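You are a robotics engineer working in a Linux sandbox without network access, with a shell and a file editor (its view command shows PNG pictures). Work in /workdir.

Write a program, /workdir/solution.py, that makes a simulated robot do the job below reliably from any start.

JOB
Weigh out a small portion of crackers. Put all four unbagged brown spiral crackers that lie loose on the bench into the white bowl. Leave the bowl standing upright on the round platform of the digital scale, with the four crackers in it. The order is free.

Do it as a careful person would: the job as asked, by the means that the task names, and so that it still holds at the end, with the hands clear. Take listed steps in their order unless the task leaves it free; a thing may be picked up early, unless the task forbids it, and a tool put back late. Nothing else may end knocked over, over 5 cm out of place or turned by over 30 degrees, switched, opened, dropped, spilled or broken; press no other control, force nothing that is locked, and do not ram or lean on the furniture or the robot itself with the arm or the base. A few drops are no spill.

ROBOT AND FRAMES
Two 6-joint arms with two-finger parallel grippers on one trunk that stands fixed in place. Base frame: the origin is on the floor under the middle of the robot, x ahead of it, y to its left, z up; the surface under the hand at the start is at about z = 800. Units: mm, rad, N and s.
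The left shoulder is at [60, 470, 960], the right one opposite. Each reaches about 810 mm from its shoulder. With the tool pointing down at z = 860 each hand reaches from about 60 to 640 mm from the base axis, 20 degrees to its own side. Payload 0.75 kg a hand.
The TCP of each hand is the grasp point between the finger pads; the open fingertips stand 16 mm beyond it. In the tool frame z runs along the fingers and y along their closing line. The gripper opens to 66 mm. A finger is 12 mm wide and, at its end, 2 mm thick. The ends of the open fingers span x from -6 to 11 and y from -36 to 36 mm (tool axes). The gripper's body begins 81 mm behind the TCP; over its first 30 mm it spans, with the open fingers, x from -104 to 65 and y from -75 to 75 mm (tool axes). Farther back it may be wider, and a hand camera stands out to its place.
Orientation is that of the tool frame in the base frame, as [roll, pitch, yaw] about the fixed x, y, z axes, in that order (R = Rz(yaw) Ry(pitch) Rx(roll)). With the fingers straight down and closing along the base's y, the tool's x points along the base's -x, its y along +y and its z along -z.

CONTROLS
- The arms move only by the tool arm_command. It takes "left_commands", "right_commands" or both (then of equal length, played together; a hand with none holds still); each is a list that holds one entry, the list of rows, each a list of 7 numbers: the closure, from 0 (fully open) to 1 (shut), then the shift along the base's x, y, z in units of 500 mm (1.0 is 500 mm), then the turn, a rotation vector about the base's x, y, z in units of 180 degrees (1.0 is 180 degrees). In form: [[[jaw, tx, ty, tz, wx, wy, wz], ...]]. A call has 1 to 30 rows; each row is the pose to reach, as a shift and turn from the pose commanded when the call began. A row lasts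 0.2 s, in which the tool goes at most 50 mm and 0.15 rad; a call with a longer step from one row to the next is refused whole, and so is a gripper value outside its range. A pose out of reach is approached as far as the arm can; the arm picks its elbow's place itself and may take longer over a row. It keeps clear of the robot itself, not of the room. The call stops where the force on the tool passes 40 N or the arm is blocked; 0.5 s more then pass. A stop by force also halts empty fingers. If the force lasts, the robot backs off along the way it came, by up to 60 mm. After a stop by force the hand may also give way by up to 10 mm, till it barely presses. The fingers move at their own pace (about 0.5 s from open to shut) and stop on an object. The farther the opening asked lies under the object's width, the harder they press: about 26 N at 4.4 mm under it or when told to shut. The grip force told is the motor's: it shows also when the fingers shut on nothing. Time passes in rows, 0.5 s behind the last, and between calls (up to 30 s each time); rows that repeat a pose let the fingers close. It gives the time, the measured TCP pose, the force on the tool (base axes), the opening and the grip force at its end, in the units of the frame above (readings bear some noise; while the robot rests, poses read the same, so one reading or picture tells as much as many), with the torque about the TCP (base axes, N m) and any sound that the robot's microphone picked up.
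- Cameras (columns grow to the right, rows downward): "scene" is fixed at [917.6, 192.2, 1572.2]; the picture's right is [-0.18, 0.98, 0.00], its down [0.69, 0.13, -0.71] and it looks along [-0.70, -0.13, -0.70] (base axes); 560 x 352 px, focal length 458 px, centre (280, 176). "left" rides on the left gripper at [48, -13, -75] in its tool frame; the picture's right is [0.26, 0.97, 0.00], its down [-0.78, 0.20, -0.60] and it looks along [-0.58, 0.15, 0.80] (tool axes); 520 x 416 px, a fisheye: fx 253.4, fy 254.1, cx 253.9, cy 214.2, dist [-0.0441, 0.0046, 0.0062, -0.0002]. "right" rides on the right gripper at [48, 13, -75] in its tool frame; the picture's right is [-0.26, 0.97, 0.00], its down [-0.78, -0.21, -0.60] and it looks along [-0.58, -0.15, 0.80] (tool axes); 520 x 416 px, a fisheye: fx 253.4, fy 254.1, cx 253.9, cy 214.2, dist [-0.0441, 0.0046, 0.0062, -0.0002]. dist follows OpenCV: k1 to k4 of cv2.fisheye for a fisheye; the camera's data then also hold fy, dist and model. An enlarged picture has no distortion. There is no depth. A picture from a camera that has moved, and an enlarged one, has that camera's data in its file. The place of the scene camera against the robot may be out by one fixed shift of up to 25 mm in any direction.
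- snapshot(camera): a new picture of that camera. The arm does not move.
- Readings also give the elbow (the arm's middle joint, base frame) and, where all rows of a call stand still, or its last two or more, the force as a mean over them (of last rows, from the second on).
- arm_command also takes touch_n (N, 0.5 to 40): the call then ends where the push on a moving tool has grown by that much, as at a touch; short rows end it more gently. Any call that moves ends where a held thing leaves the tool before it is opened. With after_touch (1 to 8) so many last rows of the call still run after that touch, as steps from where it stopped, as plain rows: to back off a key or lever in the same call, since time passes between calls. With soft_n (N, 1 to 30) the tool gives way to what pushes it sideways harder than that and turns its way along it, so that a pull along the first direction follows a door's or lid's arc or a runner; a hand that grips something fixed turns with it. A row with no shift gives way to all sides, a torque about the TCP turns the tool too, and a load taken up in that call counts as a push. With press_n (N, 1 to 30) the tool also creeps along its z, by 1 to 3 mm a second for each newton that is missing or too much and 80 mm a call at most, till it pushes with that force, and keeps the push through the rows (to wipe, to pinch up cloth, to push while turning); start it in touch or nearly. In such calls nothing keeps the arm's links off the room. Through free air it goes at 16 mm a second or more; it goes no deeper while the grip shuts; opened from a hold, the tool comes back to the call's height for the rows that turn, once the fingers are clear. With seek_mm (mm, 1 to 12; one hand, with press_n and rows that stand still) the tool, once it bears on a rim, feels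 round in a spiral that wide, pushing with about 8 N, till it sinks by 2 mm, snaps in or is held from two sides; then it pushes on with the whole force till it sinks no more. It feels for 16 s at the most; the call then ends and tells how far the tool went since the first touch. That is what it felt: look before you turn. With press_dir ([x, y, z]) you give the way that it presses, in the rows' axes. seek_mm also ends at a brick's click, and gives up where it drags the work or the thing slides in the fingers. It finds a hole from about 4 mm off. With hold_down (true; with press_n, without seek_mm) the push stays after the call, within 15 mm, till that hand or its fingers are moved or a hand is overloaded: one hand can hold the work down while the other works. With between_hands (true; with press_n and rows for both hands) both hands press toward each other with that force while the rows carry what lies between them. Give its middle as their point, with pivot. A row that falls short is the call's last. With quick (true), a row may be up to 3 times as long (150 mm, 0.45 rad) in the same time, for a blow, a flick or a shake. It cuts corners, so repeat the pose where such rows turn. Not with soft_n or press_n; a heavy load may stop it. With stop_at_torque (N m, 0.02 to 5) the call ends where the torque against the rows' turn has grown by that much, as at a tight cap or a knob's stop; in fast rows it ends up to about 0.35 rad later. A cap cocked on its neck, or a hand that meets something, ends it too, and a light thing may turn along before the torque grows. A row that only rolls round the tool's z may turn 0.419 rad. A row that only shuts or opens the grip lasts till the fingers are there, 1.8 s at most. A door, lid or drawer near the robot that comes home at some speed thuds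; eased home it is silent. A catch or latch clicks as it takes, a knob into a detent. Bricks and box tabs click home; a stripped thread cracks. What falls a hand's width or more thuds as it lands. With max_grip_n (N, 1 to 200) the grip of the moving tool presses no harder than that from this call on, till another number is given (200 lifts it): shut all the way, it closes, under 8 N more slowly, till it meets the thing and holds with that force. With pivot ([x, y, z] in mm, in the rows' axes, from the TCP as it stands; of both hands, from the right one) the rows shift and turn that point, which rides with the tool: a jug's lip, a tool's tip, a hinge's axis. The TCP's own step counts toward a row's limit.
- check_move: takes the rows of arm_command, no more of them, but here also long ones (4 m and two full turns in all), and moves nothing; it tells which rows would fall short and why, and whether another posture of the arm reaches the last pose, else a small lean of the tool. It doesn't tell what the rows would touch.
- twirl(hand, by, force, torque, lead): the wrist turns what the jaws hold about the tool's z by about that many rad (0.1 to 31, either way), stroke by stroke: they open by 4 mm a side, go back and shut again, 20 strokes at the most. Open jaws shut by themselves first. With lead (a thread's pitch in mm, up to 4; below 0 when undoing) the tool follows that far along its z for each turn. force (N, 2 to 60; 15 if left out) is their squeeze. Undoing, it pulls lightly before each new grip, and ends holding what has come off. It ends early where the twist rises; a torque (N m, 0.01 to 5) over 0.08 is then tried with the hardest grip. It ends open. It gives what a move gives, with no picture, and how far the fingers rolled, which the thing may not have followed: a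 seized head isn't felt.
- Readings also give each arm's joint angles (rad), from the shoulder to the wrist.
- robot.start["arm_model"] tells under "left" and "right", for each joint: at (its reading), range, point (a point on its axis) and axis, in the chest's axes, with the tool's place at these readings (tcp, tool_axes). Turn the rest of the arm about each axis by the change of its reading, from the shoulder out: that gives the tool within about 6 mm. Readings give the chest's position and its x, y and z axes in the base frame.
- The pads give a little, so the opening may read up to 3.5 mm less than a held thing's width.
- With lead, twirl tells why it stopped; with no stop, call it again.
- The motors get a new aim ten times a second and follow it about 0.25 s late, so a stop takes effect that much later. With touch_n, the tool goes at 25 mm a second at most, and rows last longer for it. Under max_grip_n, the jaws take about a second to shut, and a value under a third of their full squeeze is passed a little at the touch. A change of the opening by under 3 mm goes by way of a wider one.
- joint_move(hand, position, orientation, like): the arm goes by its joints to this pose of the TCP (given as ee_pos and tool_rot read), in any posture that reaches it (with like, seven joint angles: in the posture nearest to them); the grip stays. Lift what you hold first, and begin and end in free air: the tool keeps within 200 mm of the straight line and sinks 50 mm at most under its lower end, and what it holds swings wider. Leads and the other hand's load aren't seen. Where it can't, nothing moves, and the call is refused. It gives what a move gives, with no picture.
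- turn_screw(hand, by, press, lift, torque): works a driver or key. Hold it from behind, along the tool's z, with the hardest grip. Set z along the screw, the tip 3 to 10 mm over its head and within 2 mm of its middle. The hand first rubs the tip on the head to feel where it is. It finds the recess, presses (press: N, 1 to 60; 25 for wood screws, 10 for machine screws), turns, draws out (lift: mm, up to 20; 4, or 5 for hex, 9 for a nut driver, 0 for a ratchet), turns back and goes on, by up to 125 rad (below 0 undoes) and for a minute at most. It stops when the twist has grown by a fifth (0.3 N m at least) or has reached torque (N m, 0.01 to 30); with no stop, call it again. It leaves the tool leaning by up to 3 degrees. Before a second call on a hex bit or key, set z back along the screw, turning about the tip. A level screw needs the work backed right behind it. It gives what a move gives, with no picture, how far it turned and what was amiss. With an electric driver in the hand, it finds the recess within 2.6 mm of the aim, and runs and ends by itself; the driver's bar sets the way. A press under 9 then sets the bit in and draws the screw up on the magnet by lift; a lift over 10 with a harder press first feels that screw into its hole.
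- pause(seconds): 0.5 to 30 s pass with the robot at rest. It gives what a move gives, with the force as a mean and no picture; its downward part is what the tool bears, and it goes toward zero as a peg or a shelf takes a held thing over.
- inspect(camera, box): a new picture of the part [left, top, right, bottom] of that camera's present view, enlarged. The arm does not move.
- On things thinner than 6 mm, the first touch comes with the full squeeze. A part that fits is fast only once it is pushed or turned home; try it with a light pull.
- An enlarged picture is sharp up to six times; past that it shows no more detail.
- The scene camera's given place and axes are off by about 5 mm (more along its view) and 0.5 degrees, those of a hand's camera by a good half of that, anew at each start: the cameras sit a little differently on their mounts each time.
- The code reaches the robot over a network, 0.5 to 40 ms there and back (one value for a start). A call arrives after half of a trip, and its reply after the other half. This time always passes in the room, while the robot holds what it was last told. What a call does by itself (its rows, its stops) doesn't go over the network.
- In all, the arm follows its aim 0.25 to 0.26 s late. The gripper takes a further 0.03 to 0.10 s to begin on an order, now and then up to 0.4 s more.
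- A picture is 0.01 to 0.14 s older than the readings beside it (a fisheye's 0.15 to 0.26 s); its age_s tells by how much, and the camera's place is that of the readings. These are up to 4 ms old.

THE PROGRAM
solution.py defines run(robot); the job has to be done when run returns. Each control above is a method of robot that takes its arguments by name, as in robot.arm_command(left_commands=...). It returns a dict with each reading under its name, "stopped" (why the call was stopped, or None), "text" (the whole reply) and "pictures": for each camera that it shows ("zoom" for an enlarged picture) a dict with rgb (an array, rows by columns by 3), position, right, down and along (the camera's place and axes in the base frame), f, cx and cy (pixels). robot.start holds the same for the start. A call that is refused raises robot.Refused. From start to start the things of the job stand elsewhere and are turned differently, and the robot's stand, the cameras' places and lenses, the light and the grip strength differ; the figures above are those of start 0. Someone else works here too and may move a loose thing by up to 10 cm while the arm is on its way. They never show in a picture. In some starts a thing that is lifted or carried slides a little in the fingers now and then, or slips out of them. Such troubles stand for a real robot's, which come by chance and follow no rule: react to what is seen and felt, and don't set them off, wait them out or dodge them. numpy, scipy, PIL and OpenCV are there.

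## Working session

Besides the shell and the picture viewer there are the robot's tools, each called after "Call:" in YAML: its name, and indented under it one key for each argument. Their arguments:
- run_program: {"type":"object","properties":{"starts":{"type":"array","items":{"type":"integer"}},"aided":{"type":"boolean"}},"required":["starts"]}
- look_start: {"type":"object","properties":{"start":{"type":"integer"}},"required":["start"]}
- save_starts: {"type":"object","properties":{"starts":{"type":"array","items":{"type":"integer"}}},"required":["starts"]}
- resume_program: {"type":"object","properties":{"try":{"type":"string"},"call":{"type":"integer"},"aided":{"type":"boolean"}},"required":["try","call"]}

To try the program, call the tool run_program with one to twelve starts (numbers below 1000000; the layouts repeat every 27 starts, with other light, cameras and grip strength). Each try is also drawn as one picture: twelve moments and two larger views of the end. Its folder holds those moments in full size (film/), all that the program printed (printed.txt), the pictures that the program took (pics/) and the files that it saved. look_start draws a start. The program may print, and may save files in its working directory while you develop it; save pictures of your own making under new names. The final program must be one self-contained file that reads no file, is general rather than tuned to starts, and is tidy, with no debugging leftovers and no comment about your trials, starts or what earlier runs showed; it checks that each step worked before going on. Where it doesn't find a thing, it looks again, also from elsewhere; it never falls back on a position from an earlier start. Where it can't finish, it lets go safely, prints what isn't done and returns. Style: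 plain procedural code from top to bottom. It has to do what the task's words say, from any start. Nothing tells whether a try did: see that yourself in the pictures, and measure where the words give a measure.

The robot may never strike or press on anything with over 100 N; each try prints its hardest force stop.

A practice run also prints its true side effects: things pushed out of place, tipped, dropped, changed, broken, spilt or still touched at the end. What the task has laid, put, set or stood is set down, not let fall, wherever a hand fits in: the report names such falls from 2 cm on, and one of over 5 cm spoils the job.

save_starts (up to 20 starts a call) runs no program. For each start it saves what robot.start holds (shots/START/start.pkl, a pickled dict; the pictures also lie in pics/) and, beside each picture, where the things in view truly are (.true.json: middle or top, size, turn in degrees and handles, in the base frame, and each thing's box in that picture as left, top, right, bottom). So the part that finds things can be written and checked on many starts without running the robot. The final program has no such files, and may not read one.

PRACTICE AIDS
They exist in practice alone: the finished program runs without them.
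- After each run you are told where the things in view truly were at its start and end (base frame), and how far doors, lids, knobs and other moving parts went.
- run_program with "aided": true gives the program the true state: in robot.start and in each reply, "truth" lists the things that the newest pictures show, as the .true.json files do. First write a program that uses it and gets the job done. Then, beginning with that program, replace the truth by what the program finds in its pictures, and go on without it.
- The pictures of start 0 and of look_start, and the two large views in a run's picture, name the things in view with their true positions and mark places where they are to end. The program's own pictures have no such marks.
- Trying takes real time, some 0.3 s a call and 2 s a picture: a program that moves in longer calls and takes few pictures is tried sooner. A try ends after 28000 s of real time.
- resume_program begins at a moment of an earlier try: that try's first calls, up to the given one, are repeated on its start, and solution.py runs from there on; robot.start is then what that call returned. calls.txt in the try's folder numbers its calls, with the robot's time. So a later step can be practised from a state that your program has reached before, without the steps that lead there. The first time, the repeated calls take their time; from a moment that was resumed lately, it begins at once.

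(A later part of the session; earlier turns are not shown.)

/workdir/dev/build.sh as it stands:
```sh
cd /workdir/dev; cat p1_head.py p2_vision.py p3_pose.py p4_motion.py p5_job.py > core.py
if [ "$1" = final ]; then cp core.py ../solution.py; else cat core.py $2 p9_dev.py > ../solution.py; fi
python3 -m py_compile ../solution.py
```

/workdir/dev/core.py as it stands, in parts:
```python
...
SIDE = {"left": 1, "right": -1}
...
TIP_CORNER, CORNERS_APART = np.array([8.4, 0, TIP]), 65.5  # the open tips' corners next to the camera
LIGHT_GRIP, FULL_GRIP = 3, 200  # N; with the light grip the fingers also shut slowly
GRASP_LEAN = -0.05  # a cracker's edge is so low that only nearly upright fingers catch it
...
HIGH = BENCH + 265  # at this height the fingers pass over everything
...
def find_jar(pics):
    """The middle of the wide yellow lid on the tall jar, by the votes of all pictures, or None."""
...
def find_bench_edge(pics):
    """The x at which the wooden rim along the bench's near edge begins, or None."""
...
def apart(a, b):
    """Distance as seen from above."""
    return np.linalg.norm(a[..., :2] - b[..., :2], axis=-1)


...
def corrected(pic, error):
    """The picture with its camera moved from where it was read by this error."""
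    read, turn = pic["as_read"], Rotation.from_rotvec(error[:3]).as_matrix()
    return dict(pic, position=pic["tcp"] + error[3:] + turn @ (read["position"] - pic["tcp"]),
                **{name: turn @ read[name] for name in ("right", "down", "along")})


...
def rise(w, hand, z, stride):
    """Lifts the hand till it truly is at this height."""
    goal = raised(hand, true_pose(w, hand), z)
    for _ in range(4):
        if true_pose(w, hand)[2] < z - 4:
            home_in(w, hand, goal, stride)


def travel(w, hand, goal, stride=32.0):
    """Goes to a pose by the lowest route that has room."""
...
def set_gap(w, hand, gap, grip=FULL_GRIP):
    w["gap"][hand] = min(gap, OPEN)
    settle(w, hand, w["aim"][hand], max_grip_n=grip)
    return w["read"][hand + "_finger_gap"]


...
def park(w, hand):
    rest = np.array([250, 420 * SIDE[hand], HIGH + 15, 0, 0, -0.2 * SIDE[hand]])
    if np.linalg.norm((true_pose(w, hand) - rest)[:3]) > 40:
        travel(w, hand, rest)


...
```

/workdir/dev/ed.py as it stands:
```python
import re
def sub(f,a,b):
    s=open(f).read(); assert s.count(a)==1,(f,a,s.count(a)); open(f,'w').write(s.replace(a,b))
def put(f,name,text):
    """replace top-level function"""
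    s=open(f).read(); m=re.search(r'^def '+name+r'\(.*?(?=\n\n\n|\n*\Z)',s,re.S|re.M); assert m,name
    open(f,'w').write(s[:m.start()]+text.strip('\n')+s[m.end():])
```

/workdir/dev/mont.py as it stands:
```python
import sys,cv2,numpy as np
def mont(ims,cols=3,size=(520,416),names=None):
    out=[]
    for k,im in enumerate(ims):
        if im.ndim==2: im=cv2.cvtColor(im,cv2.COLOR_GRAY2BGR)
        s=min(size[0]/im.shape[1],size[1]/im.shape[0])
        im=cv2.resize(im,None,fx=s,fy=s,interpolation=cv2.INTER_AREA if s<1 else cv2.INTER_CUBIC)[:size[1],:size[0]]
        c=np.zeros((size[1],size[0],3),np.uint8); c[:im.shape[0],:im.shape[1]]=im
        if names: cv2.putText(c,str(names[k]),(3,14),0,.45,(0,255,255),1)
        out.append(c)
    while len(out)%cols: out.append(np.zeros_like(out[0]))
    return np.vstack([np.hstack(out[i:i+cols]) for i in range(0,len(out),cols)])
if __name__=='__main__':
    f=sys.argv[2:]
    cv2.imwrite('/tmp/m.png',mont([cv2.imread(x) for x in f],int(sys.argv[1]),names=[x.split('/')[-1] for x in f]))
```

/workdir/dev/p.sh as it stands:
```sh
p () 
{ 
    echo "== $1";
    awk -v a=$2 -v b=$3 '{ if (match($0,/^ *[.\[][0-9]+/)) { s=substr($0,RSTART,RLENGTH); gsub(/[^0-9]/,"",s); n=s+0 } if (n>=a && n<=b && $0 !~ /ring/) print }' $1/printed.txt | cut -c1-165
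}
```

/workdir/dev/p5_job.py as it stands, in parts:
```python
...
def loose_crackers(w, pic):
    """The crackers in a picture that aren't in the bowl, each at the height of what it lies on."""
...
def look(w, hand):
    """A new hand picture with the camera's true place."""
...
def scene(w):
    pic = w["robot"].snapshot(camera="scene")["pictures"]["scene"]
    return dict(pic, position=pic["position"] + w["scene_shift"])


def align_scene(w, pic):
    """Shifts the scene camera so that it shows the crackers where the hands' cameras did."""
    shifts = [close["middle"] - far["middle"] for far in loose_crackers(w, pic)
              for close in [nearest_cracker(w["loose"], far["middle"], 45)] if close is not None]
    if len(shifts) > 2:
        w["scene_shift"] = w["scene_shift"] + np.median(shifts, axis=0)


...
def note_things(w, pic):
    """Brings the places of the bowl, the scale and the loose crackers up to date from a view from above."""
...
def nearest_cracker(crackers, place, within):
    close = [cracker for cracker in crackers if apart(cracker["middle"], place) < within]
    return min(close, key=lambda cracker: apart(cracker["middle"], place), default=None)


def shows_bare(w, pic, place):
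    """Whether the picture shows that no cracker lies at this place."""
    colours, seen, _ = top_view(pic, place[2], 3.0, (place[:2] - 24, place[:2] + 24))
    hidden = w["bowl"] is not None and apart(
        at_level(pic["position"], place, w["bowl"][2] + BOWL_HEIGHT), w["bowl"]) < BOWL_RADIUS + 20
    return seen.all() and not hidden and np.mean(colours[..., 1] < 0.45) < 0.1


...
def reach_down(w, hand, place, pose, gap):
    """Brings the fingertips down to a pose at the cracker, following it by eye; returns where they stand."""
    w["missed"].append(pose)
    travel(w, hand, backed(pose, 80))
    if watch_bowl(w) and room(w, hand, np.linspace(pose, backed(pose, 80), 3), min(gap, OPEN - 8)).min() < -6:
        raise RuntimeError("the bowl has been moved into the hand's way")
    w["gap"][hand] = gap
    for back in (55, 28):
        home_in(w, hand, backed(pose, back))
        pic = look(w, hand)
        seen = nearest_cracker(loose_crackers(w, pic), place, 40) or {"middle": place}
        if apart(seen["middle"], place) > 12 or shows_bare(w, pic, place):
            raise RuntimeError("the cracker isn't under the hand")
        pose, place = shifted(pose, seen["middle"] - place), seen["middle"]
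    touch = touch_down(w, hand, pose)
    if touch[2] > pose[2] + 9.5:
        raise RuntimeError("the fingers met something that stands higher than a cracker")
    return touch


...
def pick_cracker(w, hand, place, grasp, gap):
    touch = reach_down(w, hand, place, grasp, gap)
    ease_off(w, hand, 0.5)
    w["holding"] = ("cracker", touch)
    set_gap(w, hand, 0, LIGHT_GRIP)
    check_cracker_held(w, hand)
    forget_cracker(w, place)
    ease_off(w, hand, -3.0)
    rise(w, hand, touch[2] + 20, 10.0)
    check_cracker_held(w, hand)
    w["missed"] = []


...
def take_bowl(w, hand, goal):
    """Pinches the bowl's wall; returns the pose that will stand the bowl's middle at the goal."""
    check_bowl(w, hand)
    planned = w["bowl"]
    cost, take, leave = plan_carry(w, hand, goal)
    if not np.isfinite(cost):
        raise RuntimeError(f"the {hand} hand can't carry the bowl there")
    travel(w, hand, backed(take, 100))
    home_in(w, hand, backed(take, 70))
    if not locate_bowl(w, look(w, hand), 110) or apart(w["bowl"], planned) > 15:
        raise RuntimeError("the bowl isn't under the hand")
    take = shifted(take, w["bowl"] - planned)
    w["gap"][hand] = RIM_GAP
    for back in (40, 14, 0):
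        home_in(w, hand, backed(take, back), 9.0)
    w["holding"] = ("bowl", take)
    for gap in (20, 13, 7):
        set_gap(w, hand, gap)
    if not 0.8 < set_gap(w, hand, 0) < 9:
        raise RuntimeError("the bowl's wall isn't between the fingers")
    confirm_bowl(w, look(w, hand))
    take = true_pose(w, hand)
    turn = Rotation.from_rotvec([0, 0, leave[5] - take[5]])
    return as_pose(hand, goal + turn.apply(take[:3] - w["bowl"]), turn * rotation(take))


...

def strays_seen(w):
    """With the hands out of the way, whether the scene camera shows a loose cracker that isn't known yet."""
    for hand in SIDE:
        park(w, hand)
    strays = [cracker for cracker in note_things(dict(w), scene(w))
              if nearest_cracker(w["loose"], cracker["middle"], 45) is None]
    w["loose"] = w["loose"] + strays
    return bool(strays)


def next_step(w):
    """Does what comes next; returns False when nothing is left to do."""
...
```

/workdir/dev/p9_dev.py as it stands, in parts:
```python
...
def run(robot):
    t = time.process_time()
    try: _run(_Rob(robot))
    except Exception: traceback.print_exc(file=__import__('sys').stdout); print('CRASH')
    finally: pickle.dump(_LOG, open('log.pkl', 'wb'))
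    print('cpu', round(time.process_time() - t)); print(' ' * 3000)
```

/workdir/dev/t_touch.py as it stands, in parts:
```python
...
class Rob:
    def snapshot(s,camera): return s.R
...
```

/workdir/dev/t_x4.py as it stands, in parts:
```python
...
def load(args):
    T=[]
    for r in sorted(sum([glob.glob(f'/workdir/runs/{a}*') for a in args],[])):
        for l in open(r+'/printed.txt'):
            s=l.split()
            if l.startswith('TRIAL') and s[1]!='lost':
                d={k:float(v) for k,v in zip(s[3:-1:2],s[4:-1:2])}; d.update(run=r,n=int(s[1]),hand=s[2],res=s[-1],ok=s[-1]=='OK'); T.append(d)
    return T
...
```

```bash
cd /workdir/dev; cp p5_job.py p5_job.bak031; cat > e40.py <<'EOF'
from ed import *
sub('p1_head.py','''LIGHT_GRIP, FULL_GRIP = 3, 200  # N; with the light grip the fingers also shut slowly''',
'''CRACKER_GRIP, BOWL_GRIP, FULL_GRIP = 3, 15, 200  # N''')
sub('p5_job.py','set_gap(w, hand, 0, LIGHT_GRIP)','set_gap(w, hand, 0, CRACKER_GRIP)')
sub('p5_job.py','if not 0.8 < set_gap(w, hand, 0) < 9:','if not 0.8 < set_gap(w, hand, 0, BOWL_GRIP) < 9:')
sub('p5_job.py','''        seen = nearest_cracker(loose_crackers(w, pic), place, 40) or {"middle": place}
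        if apart(seen["middle"], place) > 12 or shows_bare(w, pic, place):
            raise RuntimeError("the cracker isn't under the hand")
''','''        plain = [cracker for cracker in loose_crackers(w, pic) if cracker["whole"] or apart(cracker["middle"], place) < 12]
        seen = nearest_cracker(plain, place, 40) or {"middle": place}
        if apart(seen["middle"], place) > 12 or shows_bare(w, pic, place):
            raise RuntimeError("the cracker isn't under the hand")
''')
put('p5_job.py','survey','''
def tour(w, wide):
    """Pictures of the bench that each hand takes from several high places; the hands end parked."""
    stations = [(260, 170, 0.0), (400, 190, -0.5), (390, 370, 0.0)]
    if wide:
        stations += [(330, 590, 0.5), (480, 400, -1.2), (330, 100, -1.8), (200, 60, -0.6)]
    pics = []
    for hand in SIDE:
        rise(w, hand, HIGH - 5, 32.0)
        for x, y, yaw in stations:
            travel(w, hand, np.array([x, y * SIDE[hand], HIGH, 0, 0, yaw * SIDE[hand]]))
            pics.append(look(w, hand))
        park(w, hand)
        pics.append(look(w, hand))
    return [corrected(pic, w["errors"][pic["view"]]) if "view" in pic else pic for pic in pics]


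def survey(w, wide):
    """Looks over the bench afresh with the scene camera, then with the hands' cameras."""
    if wide:
        for hand in SIDE:
            park(w, hand)
    overview = scene(w)
    w.update(loose=[], bowl=None)
    note_things(w, overview)
    pics = [overview] + tour(w, wide)
    w.update(loose=[], jar=find_jar(pics), edge=find_bench_edge(pics))
    for pic in pics:
        note_things(w, pic)
    align_scene(w, overview)
''')
put('p5_job.py','strays_seen','''
def strays_seen(w):
    """Whether a last look over the bench shows a loose cracker that isn't known yet."""
    for hand in SIDE:
        park(w, hand)
    known = len(w["loose"])
    for pic in tour(w, wide=False) + [scene(w)]:
        w["loose"] = w["loose"] + [cracker for cracker in note_things(dict(w), pic)
                                   if nearest_cracker(w["loose"], cracker["middle"], 45) is None]
    return len(w["loose"]) > known
''')
EOF
python3 e40.py && sh build.sh && awk 'length>120' core.py; cat t_jerk.py
```

```text
        plain = [cracker for cracker in loose_crackers(w, pic) if cracker["whole"] or apart(cracker["middle"], place) < 12]
import sys,pickle,numpy as np,glob,re
for r in sorted(sum([glob.glob(f'/workdir/runs/{a}*') for a in sys.argv[1:]],[])):
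    try: L=pickle.load(open(r+'/log.pkl','rb'))
    except Exception: continue
    txt=open(r+'/printed.txt').read(); out=[]
    for m in re.finditer(r'\[(\d+) t=\S+ set_down',txt):
        n=int(m[1]); S=[i for i,x in enumerate(L) if x[0]=='snapshot']
        try: a=max(i for i in S if i<=n); b=min(i for i in S if i>n)
        except ValueError: continue
        def rel(i):
            T=L[i][2].get('truth') or []; B=[t for t in T if t['name']=='weighing bowl']
            return {tuple(t['size'][:2]):np.array(t['centre'])-B[0]['centre'] for t in T if t['name']=='spiral cracker'} if B else {}
        A,B=rel(a),rel(b)
        d=[np.linalg.norm(A[k]-B[k]) for k in A if k in B and np.linalg.norm(A[k])<60]
        g=[x[2] for x in L[:n+1] if x[0]=='arm_command'][-1]
        if d: out.append(f"{max(d):.0f}mm@{max(g['left_finger_force'],g['right_finger_force']):.0f}N")
    if out: print(r.split('/')[-1],*out,'slips',txt.count('left the tool'),end=' | ')
```

```bash
cd /workdir/dev; python3 - <<'EOF'
from ed import *
sub('p5_job.py','''        plain = [cracker for cracker in loose_crackers(w, pic) if cracker["whole"] or apart(cracker["middle"], place) < 12]
        seen = nearest_cracker(plain, place, 40) or {"middle": place}
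''','''        sure = [found for found in loose_crackers(w, pic) if found["whole"] or apart(found["middle"], place) < 12]
        seen = nearest_cracker(sure, place, 40) or {"middle": place}
''')
EOF
sh build.sh && awk 'length>120' core.py
```

```text
(no output)
```

Call:
run_program:
  starts: [105]
  aided: true

```text
start 105: the program ran to its end; ended at 321 s after 255 calls; force stops 0; side effects: spiral cracker was let fall 4 cm into its place; picture: runs/036_start105/film.png
truly, at the start (base frame, mm): spiral cracker middle [382.0, -118.0, 802.0], turned 178.0 degrees; weighing bowl middle [343.0, -3.0, 828.0], turned 3.0 degrees; spiral cracker middle [324.0, -206.0, 803.0], turned -117.0 degrees; spiral cracker middle [248.0, -153.0, 803.0], turned 108.0 degrees; spiral cracker middle [248.0, 373.0, 803.0], turned 65.0 degrees; round scale platform middle [430.0, 170.0, 831.0], turned -90.0 degrees; tare key middle [330.0, 128.0, 826.0], slid to -0.0 (shut 0.0, open 2.0); power key middle [330.0, 151.0, 826.0], slid to -0.0 (shut 0.0, open 2.0); digital scale middle [400.0, 170.0, 814.0], turned -90.0 degrees; see-through lid middle [513.0, -291.0, 806.0], turned -42.0 degrees; cracker crumb middle [595.0, -226.0, 803.0], turned -90.0 degrees; zip bag bundle middle [647.0, -109.0, 806.0], turned -91.0 degrees; bucket lid middle [422.0, -472.0, 981.0], turned -90.0 degrees; zip bag middle [663.0, -111.0, 813.0]; zip bag middle [669.0, -112.0, 813.0]; zip bag middle [672.0, -106.0, 812.0]
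truly, at the end (base frame, mm): weighing bowl middle [435.0, 167.0, 864.0], turned 14.0 degrees; spiral cracker middle [434.0, 163.0, 853.0], turned -167.0 degrees; round scale platform middle [430.0, 169.0, 831.0], turned -90.0 degrees; bucket lid middle [422.0, -472.0, 981.0], turned -90.0 degrees; round flowered jar middle [419.0, -468.0, 886.0], turned 110.0 degrees; power key middle [330.0, 151.0, 826.0], slid to -0.0 (shut 0.0, open 2.0); digital scale middle [400.0, 170.0, 814.0], turned -90.0 degrees; tare key middle [330.0, 128.0, 826.0], slid to -0.0 (shut 0.0, open 2.0); see-through lid middle [513.0, -291.0, 806.0], turned -42.0 degrees; cheese stick bag middle [551.0, 434.0, 813.0], turned 132.0 degrees
truly, parts that move: tare key slides from 0 (shut) to 2 (open) mm: -0 at the start, -0 to -0 on the way, -0 at the end; power key slides from 0 (shut) to 2 (open) mm: -0 at the start, -0 to -0 on the way, -0 at the end; tape roll turns from 0 (shut) to 360 (open) degrees: 0 at the start, 0 to 0 on the way, 0 at the end
```

```bash
cd /workdir/dev; python3 rep.py 036; python3 t_jerk.py 036; echo; cd ../runs; . ../dev/p.sh; p 036_start105 0 300 | grep -v '^    \.' | grep -E 'TRUTH|Setback|lay_in|let_go|take_bowl|set_down|recover' | cut -c1-220
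```

```text
036_start105 256 62r:38.1/4 97r:41.1/2 134r:34.5/4 168l:2.1/17 221l:37.8/4
      bowl off [ 5. -2. 33.] 0 slides 1 touch ['0.6', '1.5', '1.7', '1.4', '-1.3', '1.4']
     108 Setback: stopped in row 5 (right hand): the held thing left the tool; the commanded pose is now the measured o
     254 Done: the bowl stands on the scale with the four crackers in it.
036_start105 7mm@17N slips 1 | 
      TRUTH [('spiral', [382, -118, 802], 0), ('weighi', [343, -3, 828], 0), ('spiral', [324, -206, 803], 0), ('spiral', [248, -153, 803], 0), ('spiral', [248, 373, 
[38 t=47.1] let_go right 0
      TRUTH [('spiral', [382, -155, 802], 0)]
[66 t=80.7] lay_in_bowl right
      TRUTH [('spiral', [379, -153, 822], 0)]
      TRUTH [('spiral', [367, -85, 887], 4)]
[72 t=87.5] let_go right 10
      TRUTH [('spiral', [340, -4, 806], 0)]
[102 t=124.2] lay_in_bowl right
      TRUTH [('spiral', [248, -155, 823], 0)]
      TRUTH [('spiral', [296, -71, 881], 1)]
Setback: stopped in row 5 (right hand): the held thing left the tool; the commanded pose is now the measured one
[109 t=130.3] recover
[109 t=130.3] let_go right 22
      TRUTH [('spiral', [340, -3, 806], 0), ('weighi', [341, -5, 828], 0), ('spiral', [317, -41, 825], 57)]
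[139 t=167.6] lay_in_bowl right
      TRUTH [('spiral', [321, -210, 823], 1)]
      TRUTH [('spiral', [342, -88, 883], 5)]
[147 t=175.4] let_go right 10
      TRUTH [('spiral', [334, -7, 811], 0), ('spiral', [317, -42, 825], 58)]
[156 t=194.4] take_bowl left [434. 170. 836.]
      TRUTH [('spiral', [340, 1, 806], 0), ('weighi', [341, 0, 828], 0), ('spiral', [334, -2, 811], 0), ('spiral', [318, -37, 824], 55)]
[169 t=210.4] set_down left [404.1 220.6 885.2  -0.2  -0.1   0.5] 905.16
[195 t=242.1] let_go left 22
      TRUTH [('spiral', [434, 167, 842], 0), ('weighi', [435, 167, 864], 0), ('spiral', [429, 164, 847], 0), ('spiral', [418, 127, 860], 54)]
[224 t=280.3] lay_in_bowl left
      TRUTH [('spiral', [250, 370, 823], 1)]
      TRUTH [('spiral', [391, 233, 913], 0)]
[232 t=291.6] let_go left 10
      TRUTH [('spiral', [434, 163, 853], 0)]
```

View /workdir/runs/036_start105/film.png

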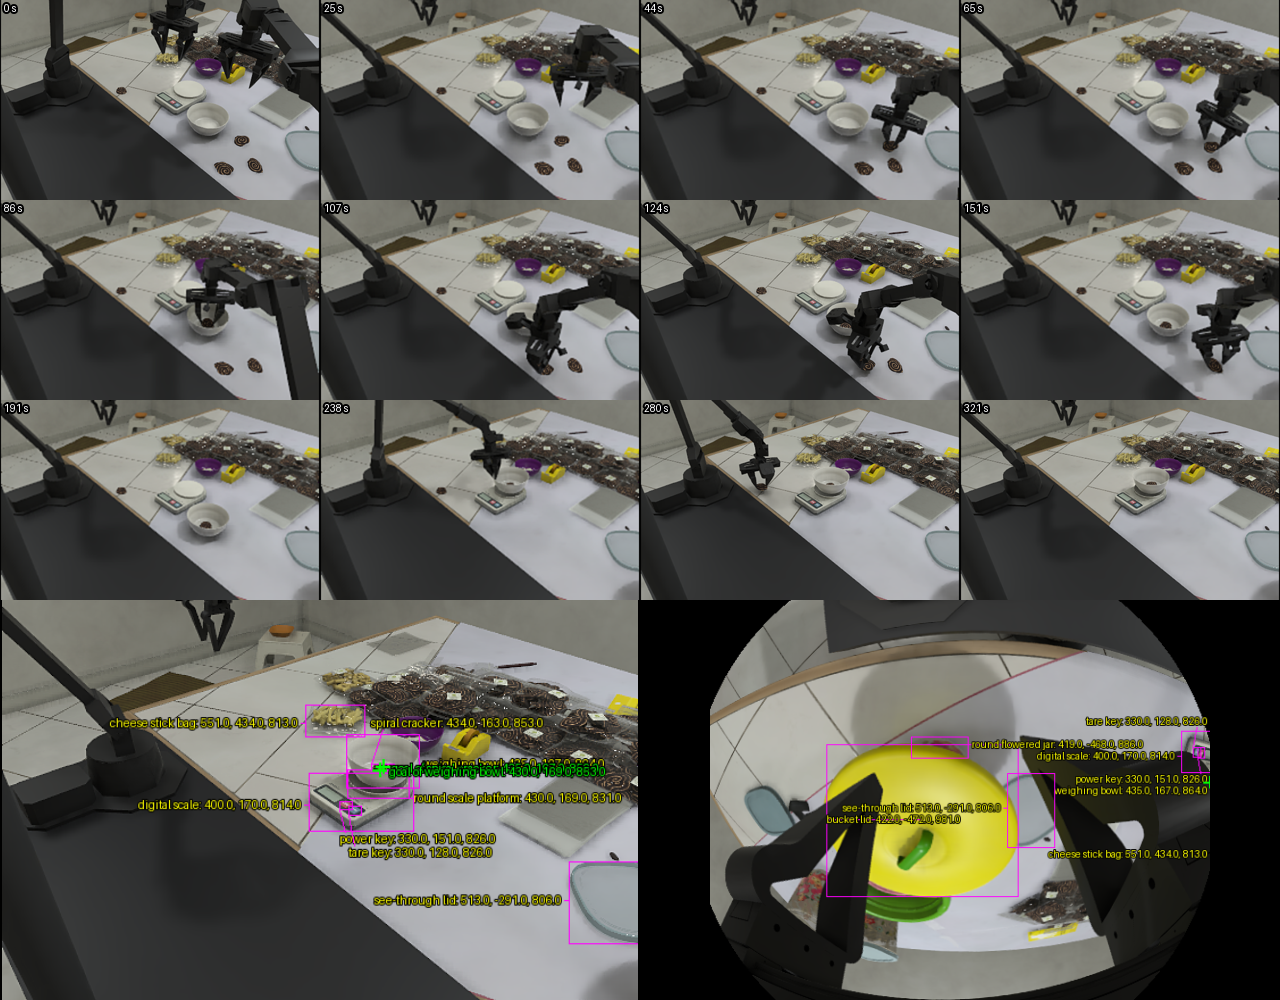

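Call:
resume_program:
  try: "031_start105"
  call: 234
  aided: true

```text
start 105: the program ran to its end; ended at 301 s after 0 calls; force stops 0; side effects: none; picture: runs/037_start105/film.png
truly, at the start (base frame, mm): spiral cracker middle [382.0, -118.0, 802.0], turned 178.0 degrees; weighing bowl middle [343.0, -3.0, 828.0], turned 3.0 degrees; spiral cracker middle [324.0, -206.0, 803.0], turned -117.0 degrees; spiral cracker middle [248.0, -153.0, 803.0], turned 108.0 degrees; spiral cracker middle [248.0, 373.0, 803.0], turned 65.0 degrees; round scale platform middle [430.0, 170.0, 831.0], turned -90.0 degrees; tare key middle [330.0, 128.0, 826.0], slid to -0.0 (shut 0.0, open 2.0); power key middle [330.0, 151.0, 826.0], slid to -0.0 (shut 0.0, open 2.0); digital scale middle [400.0, 170.0, 814.0], turned -90.0 degrees; see-through lid middle [513.0, -291.0, 806.0], turned -42.0 degrees; cracker crumb middle [595.0, -226.0, 803.0], turned -90.0 degrees; zip bag bundle middle [647.0, -109.0, 806.0], turned -91.0 degrees; bucket lid middle [422.0, -472.0, 981.0], turned -90.0 degrees; zip bag middle [663.0, -111.0, 813.0]; zip bag middle [669.0, -112.0, 813.0]; zip bag middle [672.0, -106.0, 812.0]
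truly, at the end (base frame, mm): spiral cracker middle [445.0, 153.0, 842.0], turned -175.0 degrees; weighing bowl middle [437.0, 165.0, 864.0], turned 15.0 degrees; spiral cracker middle [380.0, -81.0, 804.0], turned 158.0 degrees; spiral cracker middle [404.0, -79.0, 806.0], turned -51.0 degrees; spiral cracker middle [443.0, 161.0, 847.0], turned -166.0 degrees; round scale platform middle [431.0, 169.0, 831.0], turned -90.0 degrees; bucket lid middle [422.0, -472.0, 981.0], turned -90.0 degrees; round flowered jar middle [419.0, -468.0, 886.0], turned 110.0 degrees; power key middle [330.0, 151.0, 826.0], slid to -0.0 (shut 0.0, open 2.0); digital scale middle [400.0, 170.0, 814.0], turned -90.0 degrees; tare key middle [330.0, 128.0, 826.0], slid to -0.0 (shut 0.0, open 2.0); see-through lid middle [513.0, -291.0, 806.0], turned -42.0 degrees; cheese stick bag middle [551.0, 434.0, 813.0], turned 132.0 degrees
truly, parts that move: tare key slides from 0 (shut) to 2 (open) mm: -0 at the start, -0 to -0 on the way, -0 at the end; power key slides from 0 (shut) to 2 (open) mm: -0 at the start, -0 to -0 on the way, -0 at the end; tape roll turns from 0 (shut) to 360 (open) degrees: 0 at the start, 0 to 0 on the way, 0 at the end
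```

```bash
cd /workdir/runs; head -20 037_start105/printed.txt | cut -c1-200; sed -n 228,237p 031_start105/calls.txt | cut -c1-120
```

```text
Traceback (most recent call last):
  File "solution.py", line 1329, in run
    try: _run(_Rob(robot))
         ~~~~^^^^^^^^^^^^^
  File "solution.py", line 1253, in run
    on_its_mount(w, hand, robot.start["pictures"][hand])
                          ~~~~~~~~~~~~~~~~~~~~~~~^^^^^^
KeyError: 'left'
CRASH
cpu 0
                                                                                                                                                                                                        
228 289.3 s arm_command
229 290.6 s arm_command
230 293.2 s arm_command
231 294.5 s arm_command
232 297.0 s arm_command
233 297.0 s snapshot
234 300.8 s arm_command
235 300.8 s snapshot
236 305.8 s arm_command
237 305.9 s snapshot
```

```bash
cd /workdir/dev; python3 - <<'EOF'
import pickle
L=pickle.load(open('/workdir/runs/037_start105/log.pkl','rb')); print(L[0][2].keys(), L[0][2]['pictures'].keys())
from ed import *
sub('p9_dev.py','''    t = time.process_time()
''','''    t = time.process_time()
    for h in SIDE:
        if h not in robot.start['pictures']: robot.start['pictures'][h] = robot.snapshot(camera=h)['pictures'][h]
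''')
EOF
sh build.sh
```

```text
dict_keys(['stopped', 'text', 'time_s', 'left_ee_pos', 'left_tool_rot', 'left_wrist_force', 'left_ft_torque', 'left_finger_gap', 'left_finger_force', 'left_joint angles', 'left_elbow', 'right_ee_pos', 'right_tool_rot', 'right_wrist_force', 'right_ft_torque', 'right_finger_gap', 'right_finger_force', 'right_joint angles', 'right_elbow', "left joints allow a turn about the tool's z of", 'chest position', 'chest axes', 'truth', 'pictures', 'arm_model']) dict_keys([])
```

Call:
resume_program:
  try: "031_start105"
  call: 234
  aided: true

```text
start 105: the program ran to its end; ended at 605 s after 184 calls; force stops 0; side effects: none; picture: runs/038_start105/film.png
truly, at the start (base frame, mm): spiral cracker middle [382.0, -118.0, 802.0], turned 178.0 degrees; weighing bowl middle [343.0, -3.0, 828.0], turned 3.0 degrees; spiral cracker middle [324.0, -206.0, 803.0], turned -117.0 degrees; spiral cracker middle [248.0, -153.0, 803.0], turned 108.0 degrees; spiral cracker middle [248.0, 373.0, 803.0], turned 65.0 degrees; round scale platform middle [430.0, 170.0, 831.0], turned -90.0 degrees; tare key middle [330.0, 128.0, 826.0], slid to -0.0 (shut 0.0, open 2.0); power key middle [330.0, 151.0, 826.0], slid to -0.0 (shut 0.0, open 2.0); digital scale middle [400.0, 170.0, 814.0], turned -90.0 degrees; see-through lid middle [513.0, -291.0, 806.0], turned -42.0 degrees; cracker crumb middle [595.0, -226.0, 803.0], turned -90.0 degrees; zip bag bundle middle [647.0, -109.0, 806.0], turned -91.0 degrees; bucket lid middle [422.0, -472.0, 981.0], turned -90.0 degrees; zip bag middle [663.0, -111.0, 813.0]; zip bag middle [669.0, -112.0, 813.0]; zip bag middle [672.0, -106.0, 812.0]
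truly, at the end (base frame, mm): weighing bowl middle [437.0, 165.0, 864.0], turned 15.0 degrees; spiral cracker middle [380.0, -81.0, 804.0], turned 158.0 degrees; spiral cracker middle [404.0, -79.0, 806.0], turned -51.0 degrees; spiral cracker middle [443.0, 161.0, 847.0], turned -166.0 degrees; round scale platform middle [431.0, 169.0, 831.0], turned -90.0 degrees; bucket lid middle [422.0, -472.0, 981.0], turned -90.0 degrees; round flowered jar middle [419.0, -468.0, 886.0], turned 110.0 degrees; power key middle [330.0, 151.0, 826.0], slid to -0.0 (shut 0.0, open 2.0); digital scale middle [400.0, 170.0, 814.0], turned -90.0 degrees; see-through lid middle [513.0, -291.0, 806.0], turned -42.0 degrees; tare key middle [330.0, 128.0, 826.0], slid to -0.0 (shut 0.0, open 2.0); cheese stick bag middle [551.0, 434.0, 813.0], turned 132.0 degrees
truly, parts that move: tare key slides from 0 (shut) to 2 (open) mm: -0 at the start, -0 to -0 on the way, -0 at the end; power key slides from 0 (shut) to 2 (open) mm: -0 at the start, -0 to -0 on the way, -0 at the end; tape roll turns from 0 (shut) to 360 (open) degrees: 0 at the start, 0 to 0 on the way, 0 at the end
```

```bash
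cd /workdir/runs; . ../dev/p.sh; p 038_start105 0 300 | grep -v '^    \.' | grep -v 'look' | cut -c1-200 | uniq | head -150
```

```text
== 038_start105
[0 t=300.8] survey
      TRUTH [('weighi', [437, 165, 864], 0), ('spiral', [380, -81, 804], 173), ('spiral', [404, -79, 806], 173), ('spiral', [443, 161, 847], 3)]
   things bowl None plat None loose [411.6 -57.1 802.5] [522.  241.  802.5] [2701, 729]
      TRUTH [('spiral', [445, 153, 842], 0)]
   jar [ 421.2 -468.8  972. ]
   edge 190.0
   things bowl None plat None loose [411.6 -57.1 802.5] [522.  241.  802.5] [2701, 729]
   things bowl [457.8 166.  800. ] plat None loose [411.6 -57.1 802.5] [522.  241.  802.5] []
   things bowl [459.3 157.5 800. ] plat None loose [411.6 -57.1 802.5] [522.  241.  802.5] []
   things bowl [448.8 134.8 800. ] plat None loose [411.6 -57.1 802.5] [522.  241.  802.5] []
   things bowl [448.8 134.8 800. ] plat None loose [379.4 -75.4 802.5] [522.  241.  802.5] [1346]
   things bowl [448.8 134.8 800. ] plat None loose [394.2 -74.4 802.5] [522.  241.  802.5] [2763]
   things bowl [448.8 134.8 800. ] plat None loose [394.2 -74.4 802.5] [522.  241.  802.5] []
   align [0. 0. 0.]
[17 t=319.7] survey
   things bowl None plat None loose [411.5 -57.1 802.5] [522.1 240.9 802.5] [2699, 723]
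   jar [ 420.5 -466.8  972. ]
   edge 193.0
   things bowl None plat None loose [411.5 -57.1 802.5] [522.1 240.9 802.5] [2699, 723]
   things bowl [472.1 158.1 800. ] plat None loose [411.5 -57.1 802.5] [522.1 240.9 802.5] []
   things bowl [463.6 161.5 800. ] plat None loose [411.5 -57.1 802.5] [522.1 240.9 802.5] []
   things bowl [449.4 135.1 800. ] plat None loose [411.5 -57.1 802.5] [522.1 240.9 802.5] []
   things bowl [449.4 135.1 800. ] plat None loose [411.5 -57.1 802.5] []
   things bowl [448.5 168.3 800. ] plat None loose [395.5 -75.5 802.5] [2619]
   things bowl [448.5 168.3 800. ] plat None loose [396.3 -74.9 802.5] [2489]
   things bowl [448.5 168.3 800. ] plat None loose [396.3 -74.9 802.5] []
   things bowl [448.5 168.3 800. ] plat None loose [396.  -72.  802.5] [2225]
   things bowl [448.5 168.3 800. ] plat None loose [410.6 -70.1 802.5] [1538]
   things bowl [448.5 168.3 800. ] plat None loose [410.6 -70.1 802.5] []
   things bowl [448.5 168.3 800. ] plat None loose [395.8 -71.5 802.5] [2682]
   things bowl [448.5 168.3 800. ] plat None loose [398.1 -73.7 802.5] [2572]
   things bowl [448.5 168.3 800. ] plat None loose [398.1 -73.7 802.5] []
   align [0. 0. 0.]
[50 t=375.0] survey
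   things bowl None plat None loose [411.5 -57.1 802.5] [2709]
   jar [ 420.  -467.5  972. ]
   edge 193.0
   things bowl None plat None loose [411.5 -57.1 802.5] [2709]
   things bowl [472.1 160.  800. ] plat None loose [411.5 -57.1 802.5] []
   things bowl [461.6 157.5 800. ] plat None loose [411.5 -57.1 802.5] []
   things bowl [449.2 136.9 800. ] plat None loose [411.5 -57.1 802.5] []
   things bowl [448.6 168.5 800. ] plat None loose [396.3 -74.2 802.5] [2574]
   things bowl [448.6 168.5 800. ] plat None loose [396.5 -73.8 802.5] [2475]
   things bowl [448.6 168.5 800. ] plat None loose [396.5 -73.8 802.5] []
   things bowl [448.6 168.5 800. ] plat None loose [412.8 -71.2 802.5] [1540]
   things bowl [448.6 168.5 800. ] plat None loose [412.8 -71.2 802.5] []
   things bowl [448.6 168.5 800. ] plat None loose [396.6 -71.9 802.5] [2669]
   things bowl [448.6 168.5 800. ] plat None loose [398.3 -73.9 802.5] [2617]
   things bowl [448.6 168.5 800. ] plat None loose [398.3 -73.9 802.5] []
   align [0. 0. 0.]
[83 t=431.8] survey
   things bowl None plat None loose [411.4 -57.1 802.5] [522.1 240.9 802.5] [2699, 723]
   jar [ 420.9 -467.7  972. ]
   edge 196.0
   things bowl None plat None loose [411.4 -57.1 802.5] [522.1 240.9 802.5] [2699, 723]
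   things bowl [474.1 160.  800. ] plat None loose [411.4 -57.1 802.5] [522.1 240.9 802.5] []
   things bowl [463.5 157.6 800. ] plat None loose [411.4 -57.1 802.5] [522.1 240.9 802.5] []
   things bowl [451.1 135.  800. ] plat None loose [411.4 -57.1 802.5] [522.1 240.9 802.5] []
   things bowl [451.1 135.  800. ] plat None loose [411.4 -57.1 802.5] []
   things bowl [450.2 168.7 800. ] plat None loose [397.7 -74.2 802.5] [2339]
   things bowl [450.2 168.7 800. ] plat None loose [398.  -73.3 802.5] [2511]
   things bowl [450.2 168.7 800. ] plat None loose [398.  -73.3 802.5] []
   things bowl [450.2 168.7 800. ] plat None loose [412.3 -73.4 802.5] [1543]
   things bowl [450.2 168.7 800. ] plat None loose [412.3 -73.4 802.5] []
   things bowl [450.2 168.7 800. ] plat None loose [397.7 -71.  802.5] [2648]
   things bowl [450.2 168.7 800. ] plat None loose [398.7 -72.5 802.5] [2588]
   things bowl [450.2 168.7 800. ] plat None loose [398.7 -72.5 802.5] []
   align [0. 0. 0.]
[116 t=488.7] survey
   things bowl None plat None loose [411.6 -57.1 802.5] [2700]
   jar [ 423.6 -468.6  972. ]
   edge 196.0
   things bowl None plat None loose [411.6 -57.1 802.5] [2700]
   things bowl [474.1 160.1 800. ] plat None loose [411.6 -57.1 802.5] []
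   things bowl [465.5 159.6 800. ] plat None loose [411.6 -57.1 802.5] []
   things bowl [451.  136.9 800. ] plat None loose [411.6 -57.1 802.5] []
   things bowl [450.2 170.1 800. ] plat None loose [397.6 -73.8 802.5] [2312]
   things bowl [450.2 170.1 800. ] plat None loose [399.3 -72.3 802.5] [2455]
   things bowl [450.2 170.1 800. ] plat None loose [399.3 -72.3 802.5] []
   things bowl [450.2 170.1 800. ] plat None loose [399.1 -72.4 802.5] [2223]
   things bowl [450.2 170.1 800. ] plat None loose [413.2 -72.  802.5] [1542]
   things bowl [450.2 170.1 800. ] plat None loose [413.2 -72.  802.5] []
   things bowl [450.2 170.1 800. ] plat None loose [398.7 -71.6 802.5] [2673]
   things bowl [450.2 170.1 800. ] plat None loose [399.2 -72.3 802.5] [2614]
   things bowl [450.2 170.1 800. ] plat None loose [399.2 -72.3 802.5] []
   align [0. 0. 0.]
[149 t=546.2] survey
   things bowl None plat None loose [411.5 -57.1 802.5] [2706]
   jar [ 425. -470.  972.]
   edge 196.0
   things bowl None plat None loose [411.5 -57.1 802.5] [2706]
   things bowl [476.1 158.1 800. ] plat None loose [411.5 -57.1 802.5] []
   things bowl [465.5 157.5 800. ] plat None loose [411.5 -57.1 802.5] []
   things bowl [453.1 135.  800. ] plat None loose [411.5 -57.1 802.5] []
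   things bowl [452.2 168.6 800. ] plat None loose [411.5 -57.1 802.5] []
   things bowl [452.2 168.6 800. ] plat None loose [401.6 -74.9 802.5] [2513]
   things bowl [452.2 168.6 800. ] plat None loose [401.6 -74.9 802.5] []
   things bowl [452.2 168.6 800. ] plat None loose [416.6 -75.5 802.5] [1541]
   things bowl [452.2 168.6 800. ] plat None loose [416.6 -75.5 802.5] []
   things bowl [452.2 168.6 800. ] plat None loose [403.2 -77.7 802.5] [2457]
   things bowl [452.2 168.6 800. ] plat None loose [401.3 -76.1 802.5] [2390]
   things bowl [452.2 168.6 800. ] plat None loose [401.3 -76.1 802.5] []
   align [0. 0. 0.]
Not done: only 0 of the 4 crackers are known to be in the bowl.
Not done: the bowl isn't seen standing on the scale's platform.
cpu 78
                                                                                                                                                                     
```

```bash
cd /workdir/dev; cat > /tmp/seed.py <<'EOF'

_ns = next_step
def next_step(w):
    if w["platform"] is None: w.update(platform=np.array([434., 168, 836]), panel=np.pi, scale_seen_from=100, in_bowl=4)
    return _ns(w)
EOF
sh build.sh dev /tmp/seed.py
```

```text
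(no output)
```

Call:
resume_program:
  try: "031_start105"
  call: 234
  aided: true

```text
start 105: the program ran to its end; ended at 628 s after 226 calls; force stops 0; side effects: none; picture: runs/039_start105/film.png
truly, at the start (base frame, mm): spiral cracker middle [382.0, -118.0, 802.0], turned 178.0 degrees; weighing bowl middle [343.0, -3.0, 828.0], turned 3.0 degrees; spiral cracker middle [324.0, -206.0, 803.0], turned -117.0 degrees; spiral cracker middle [248.0, -153.0, 803.0], turned 108.0 degrees; spiral cracker middle [248.0, 373.0, 803.0], turned 65.0 degrees; round scale platform middle [430.0, 170.0, 831.0], turned -90.0 degrees; tare key middle [330.0, 128.0, 826.0], slid to -0.0 (shut 0.0, open 2.0); power key middle [330.0, 151.0, 826.0], slid to -0.0 (shut 0.0, open 2.0); digital scale middle [400.0, 170.0, 814.0], turned -90.0 degrees; see-through lid middle [513.0, -291.0, 806.0], turned -42.0 degrees; cracker crumb middle [595.0, -226.0, 803.0], turned -90.0 degrees; zip bag bundle middle [647.0, -109.0, 806.0], turned -91.0 degrees; bucket lid middle [422.0, -472.0, 981.0], turned -90.0 degrees; zip bag middle [663.0, -111.0, 813.0]; zip bag middle [669.0, -112.0, 813.0]; zip bag middle [672.0, -106.0, 812.0]
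truly, at the end (base frame, mm): weighing bowl middle [437.0, 165.0, 864.0], turned 15.0 degrees; spiral cracker middle [422.0, 175.0, 854.0], turned -7.0 degrees; spiral cracker middle [443.0, 161.0, 848.0], turned -166.0 degrees; round scale platform middle [431.0, 169.0, 831.0], turned -90.0 degrees; bucket lid middle [422.0, -472.0, 981.0], turned -90.0 degrees; round flowered jar middle [419.0, -468.0, 886.0], turned 110.0 degrees; power key middle [330.0, 151.0, 826.0], slid to -0.0 (shut 0.0, open 2.0); see-through lid middle [513.0, -291.0, 806.0], turned -42.0 degrees; digital scale middle [400.0, 170.0, 814.0], turned -90.0 degrees; tare key middle [330.0, 128.0, 826.0], slid to -0.0 (shut 0.0, open 2.0); cheese stick bag middle [551.0, 434.0, 813.0], turned 132.0 degrees
truly, parts that move: tare key slides from 0 (shut) to 2 (open) mm: -0 at the start, -0 to -0 on the way, -0 at the end; power key slides from 0 (shut) to 2 (open) mm: -0 at the start, -0 to -0 on the way, -0 at the end; tape roll turns from 0 (shut) to 360 (open) degrees: 0 at the start, 0 to 0 on the way, 0 at the end
```

```bash
cd /workdir/runs; . ../dev/p.sh; p 039_start105 15 300 | grep -v '^    \.' | grep -v 'look' | cut -c1-200 | uniq | grep -E 'TRUTH|Setback|_cracker|lay_in|Done|done|grasp|slide'; cd ../dev; sh build.sh
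```

```text
[17 t=319.5] fetch_cracker left [392.4 -87.5 802.5]
   grasp [395.5 -74.5 816.1] [  -2.1   -5.3 -201.7] inf 61
   slide [396.1 -78.1 823.4] [-14.7  -9.  -58.5] 6.2 [-31.4  51.1   0. ]
[19 t=327.8] slide_cracker left [396.2 -78.3 802.5] [396.1 -78.1 823.4  -0.3  -0.2  -1. ] [-31.4  51.1   0. ]
      TRUTH [('spiral', [345, -25, 804], 173), ('spiral', [370, -23, 806], 168)]
[50 t=365.6] fetch_cracker left [360.9 -18.  802.5]
   grasp [350.3 -18.3 816.1] [   0.3   -2.8 -173.1] 1.2 56
[52 t=367.9] pick_cracker left [359.7 -18.7 802.5] [350.3 -18.2 816.    0.   -0.1  -3. ] 55.61
[83 t=405.8] lay_in_bowl left
      TRUTH [('spiral', [341, -25, 824], 174), ('spiral', [396, -16, 803], 180)]
      TRUTH [('spiral', [426, 92, 917], 172)]
      TRUTH [('spiral', [426, 92, 916], 172)]
Setback: the bowl isn't where it was last seen
Setback: stopped in row 14 (left hand): the held thing left the tool; the commanded pose is now the measured one
      TRUTH [('spiral', [304, -21, 803], 180)]
[130 t=488.8] fetch_cracker left [396.  -16.5 802.5]
   grasp [390.4 -16.7 816.1] [  -0.7   -5.7 -187.1] 3.1 55
   slide [397.8 -17.5 822.4] [ -7.1  -4.9 -55.3] 4.2 [-19.9  28.8   0. ]
[133 t=500.8] pick_cracker left [396.6 -15.8 802.5] [390.4 -16.7 816.1  -0.   -0.1  -3.3] 54.58
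[157 t=530.5] lay_in_bowl left
      TRUTH [('spiral', [395, -17, 819], 179)]
      TRUTH [('spiral', [405, 89, 914], 177)]
      TRUTH [('spiral', [421, 170, 849], 161), ('spiral', [443, 161, 848], 5)]
[169 t=553.2] fetch_cracker left [305.7 -20.3 802.5]
   grasp [302.4 -26.4 816.1] [   1.9   -2.1 -137.8] 0.7 47
[171 t=556.8] pick_cracker left [306.9 -20.5 802.5] [302.4 -26.4 816.    0.   -0.   -2.4] 46.93
[193 t=581.7] lay_in_bowl left
      TRUTH [('spiral', [305, -22, 822], 180)]
      TRUTH [('spiral', [382, 99, 912], 177)]
      TRUTH [('spiral', [422, 175, 854], 162), ('spiral', [421, 170, 848], 162)]
Done: the bowl stands on the scale with the four crackers in it.
```

```bash
cd /workdir/runs; awk '/^\[83 t/,/^\[130 t/' 039_start105/printed.txt | cut -c1-200 | head -50; grep -n 'align' 039_start105/printed.txt; cat ../dev/pic.py
```

```text
[83 t=405.8] lay_in_bowl left
      TRUTH [('spiral', [341, -25, 824], 174), ('spiral', [396, -16, 803], 180)]
   watch False [442.4 168.5 836. ]
   release left [413.6  95.1 921.7] [-0.4  4.6  4.7] [432.3 140.9 915.7] [-0.4  4.6  4.7] [443.7 168.7 875.2] [-0.4  4.6  4.7] 0.2
    .85 l true [373.4   5.5 840. ] [  -1.5   -2.  -127.7] lag [ -6.    5.2 -24.8] [ 1.7  1.7 -0.5] F [ 5.2 -9.1 -5.6] gap 34.2 3.3
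    .86 l true [374.    3.9 917.9] [  -0.9   -1.6 -127.3] lag [ -5.4   3.6 -28.6] [ 2.3  2.1 -0. ] F [-3.3  3.8 -9. ] gap 34.2 3.9
    .87 l true [412.1  77.4 929.2] [ -1.3   1.9 -13.7] lag [ -2.7  -0.7 -20.9] [ 2.   0.9 -0.3] F [ 15.8 -19.3   0.2] gap 33.9 3.0
    .88 l true [416.6  91.3 928.9] [-0.9  3.   4.9] lag [ -3.8   0.4 -21.5] [ 2.3  1.2 -0.2] F [ 18.4 -20.1   1.9] gap 33.9 2.9
      TRUTH [('spiral', [426, 92, 917], 172)]
  [89] look left err [-1.8 -0.6  2.7] [ 2.3 -4.2 -0.9] links 41 0
      ring 67.5 0.20 [440.9 158.6 893. ]
   confirm False [442.4 168.5 836. ]
      TRUTH [('spiral', [426, 92, 916], 172)]
   watch False [442.4 168.5 836. ]
Setback: the bowl isn't where it was last seen
[90 t=416.6] recover
[90 t=416.6] set_down left [355.6 -20.3 813.9   0.   -0.1  -3. ] 928.89
    .91 l true [376.6  26.1 945.3] [  -1.7   -0.8 -109.5] lag [-1.7  4.  -5.3] [0.2 0.7 0.5] F [-15.5  23.6  -7.1] gap 33.9 2.8
Setback: stopped in row 14 (left hand): the held thing left the tool; the commanded pose is now the measured one
[92 t=424.5] recover
[92 t=424.5] let_go left 22
    .93 l true [352.1 -10.5 943.1] [  -0.4   -2.1 -170.5] lag [-0.1  0.1  0. ] [0. 0. 0.] F [ 0.5 -0.6  0.1] gap 48.0 0.0
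    .94 l true [ 333.1   21.3 1029.4] [   0.7   -1.4 -170.1] lag [  4.3  -2.7 -13.8] [1.1 0.7 0.5] F [ -2.    3.1 -10. ] gap 48.0 0.0
    .95 l true [ 333.3   21.3 1030.3] [   0.7   -1.5 -170.1] lag [  4.5  -2.7 -12.9] [1.1 0.7 0.5] F [-1.8  2.9 -9.6] gap 66.0 0.1
[95 t=430.2] survey
    .96 l true [ 278.   317.9 1082.3] [  2.   -1.6 -50.7] lag [ 4.6 -3.2 10.1] [ 2.1 -0.2 -0.1] F [ 8.3 -8.3  6. ] gap 66.0 0.1
    .97 l true [ 259.6  421.1 1093.3] [  2.3   0.1 -10.3] lag [ 4.8 -1.4 11.7] [1.9 1.1 0.2] F [ 9.9 -4.5  7.2] gap 66.0 0.0
      TRUTH [('spiral', [304, -21, 803], 180)]
      ring 67.5 0.37 [492. 222. 857.]
      ring 67.5 0.46 [448.9 184.8 893. ]
   things bowl [448.9 184.8 836. ] plat [434. 168. 836.] loose [318.    0.4 802.5] [410.5   5.6 802.5] [1650, 1874]
    .99 l true [ 259.1  170.2 1073.4] [ 1.3  1.2 -0.2] lag [2.8 3.7 9.5] [2.3 1.  0.1] F [-8.1 12.8 -9.5] gap 66.0 0.1
  [100] look left err [-1.6 -0.6  3.3] [ 1.8 -3.8 -0.8] links 58 0
    .101 l true [ 401.4  189.  1075.1] [  2.5   0.4 -28.7] lag [-0.2 -1.2 10.1] [2.4 0.7 0.4] F [-17.1  13.4 -11.2] gap 66.0 0.1
  [102] look left err [-1.6 -0.7  3.2] [ 2.  -4.3 -1. ] links 194 1
    .103 l true [ 396.8  366.6 1072.3] [2.6 2.1 0.1] lag [ 3.2 -4.7  6.1] [2.2 2.2 0.1] F [15.8 -6.5  8.3] gap 66.0 0.1
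  [104] look left err [-0.5 -1.5  3. ] [ 5.3 -0.2 -0.1] links 109 0
    .105 l true [ 334.1  593.1 1073.3] [ 1.6  3.1 28.6] lag [ 3.9 -0.7  7.7] [0.7 2.7 0.2] F [8.3 1.6 4.1] gap 66.0 0.1
  [106] look left err [ 1.1 -1.2  3.1] [5.4 4.4 0.8] links 23 0
    .107 l true [ 481.7  398.6 1074. ] [ -0.1  -0.6 -68.4] lag [1.5 3.  9. ] [ 1.3 -0.4  0.8] F [-18.2   3.9 -11.2] gap 66.0 0.1
  [108] look left err [-0.2 -1.3  3.1] [6.1 0.7 0.9] links 73 0
    .109 l true [ 330.9   98.  1074.6] [  -0.5   -0.5 -102.8] lag [3.3 2.6 9.6] [ 0.8 -1.3  0.6] F [-12.2  18.1 -11.8] gap 66.0 0.0
  [110] look left err [-1.4 -0.6  2.8] [ 3.7 -4.1  1.3] links 137 2
    .111 l true [ 202.5   55.2 1062.9] [  3.    0.7 -34.3] lag [ 4.9 -4.2 -1.6] [3.5 0.3 0.1] F [  7.2 -18.    5.1] gap 66.0 0.1
  [112] look left err [-2.1 -0.6  2.9] [ 1.3 -4.3  1.3] links 85 4
    .113 l true [ 260.7  422.2 1092.7] [  3.5  -0.5 -11.3] lag [ 5.9 -0.9 13.1] [2.  0.8 0.2] F [ 9.6 -5.3  7.1] gap 66.0 0.0
  [114] look left err [-0.6 -1.6  2.9] [ 5.3 -0.7  1.2] links 88 0
    .115 r true [ 257.5 -172.2 1062.9] [-0.8 -0.2 -0.1] lag [-0.5 -0.5 -2.4] [-0.4 -0.2 -0.1] F [ -7.4 -12.4  -8.7] gap 65.7 0.0
  [116] look right err [ 0.2 -0.4  3.4] [-3.8  1.9  1. ] links 29 1
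    .117 r true [ 399.3 -186.3 1061.7] [ 0.   0.7 28.4] lag [-1.2  1.7 -3.9] [-0.2  0.3 -0.1] F [-15.8 -10.7  -8.4] gap 65.7 0.1
42:   align [0. 0. 0.]
241:   align [0. 0. 0.]
import sys,pickle,cv2
sys.path.insert(0,'/workdir/dev')
from mont import mont
# pic.py COLS run:call ...
ims=[];names=[];cache={}
for a in sys.argv[2:]:
    if ':' in a: r,a=a.split(':')
    if r not in cache: cache[r]=pickle.load(open(f'/workdir/runs/{r}/log.pkl','rb'))
    P=cache[r][int(a)][2]['pictures']; ims.append(list(P.values())[0]['rgb'][...,::-1].copy()); names.append(f'{r}:{a}')
cv2.imwrite('/tmp/m.png',mont(ims,int(sys.argv[1]),names=names))
```

```bash
cd /workdir/dev; python3 pic.py 2 039_start105:84 89 90 && grep -n 'look left' ../runs/039_start105/printed.txt | sed -n '18,30p' | cut -c1-60
```

```text
183:  [110] look left err [-1.4 -0.6  2.8] [ 3.7 -4.1  1.3] 
185:  [112] look left err [-2.1 -0.6  2.9] [ 1.3 -4.3  1.3] 
187:  [114] look left err [-0.6 -1.6  2.9] [ 5.3 -0.7  1.2] 
247:  [133] look left err [-1.8  0.4  2.4] [ 1.4 -5.   2.6] 
256:  [137] look left err [-1.3 -0.3  2.3] [ 0.6 -5.3  1.9] 
259:  [139] look left err [-1.3 -0.2  2.2] [ 0.3 -5.6  2.1] 
290:  [162] look left err [-1.5 -0.9  2.7] [ 2.3 -4.8  1.7] 
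301:  [169] look left err [-1.2 -0.9  2.9] [ 3.3 -4.1  0.6] 
312:  [171] look left err [-2.1 -0.1  2.6] [ 0.4 -5.3  1.6] 
320:  [175] look left err [-1.5 -0.4  2.5] [-0.2 -6.1  1.4] 
323:  [177] look left err [-1.5 -0.3  2.5] [ 0.1 -6.5  1.4] 
352:  [199] look left err [-1.6 -0.9  2.6] [ 2.7 -5.5  1.6] 
364:  [206] look left err [-0.9 -1.1  2.8] [ 3.2 -4.5  0.8] 
```

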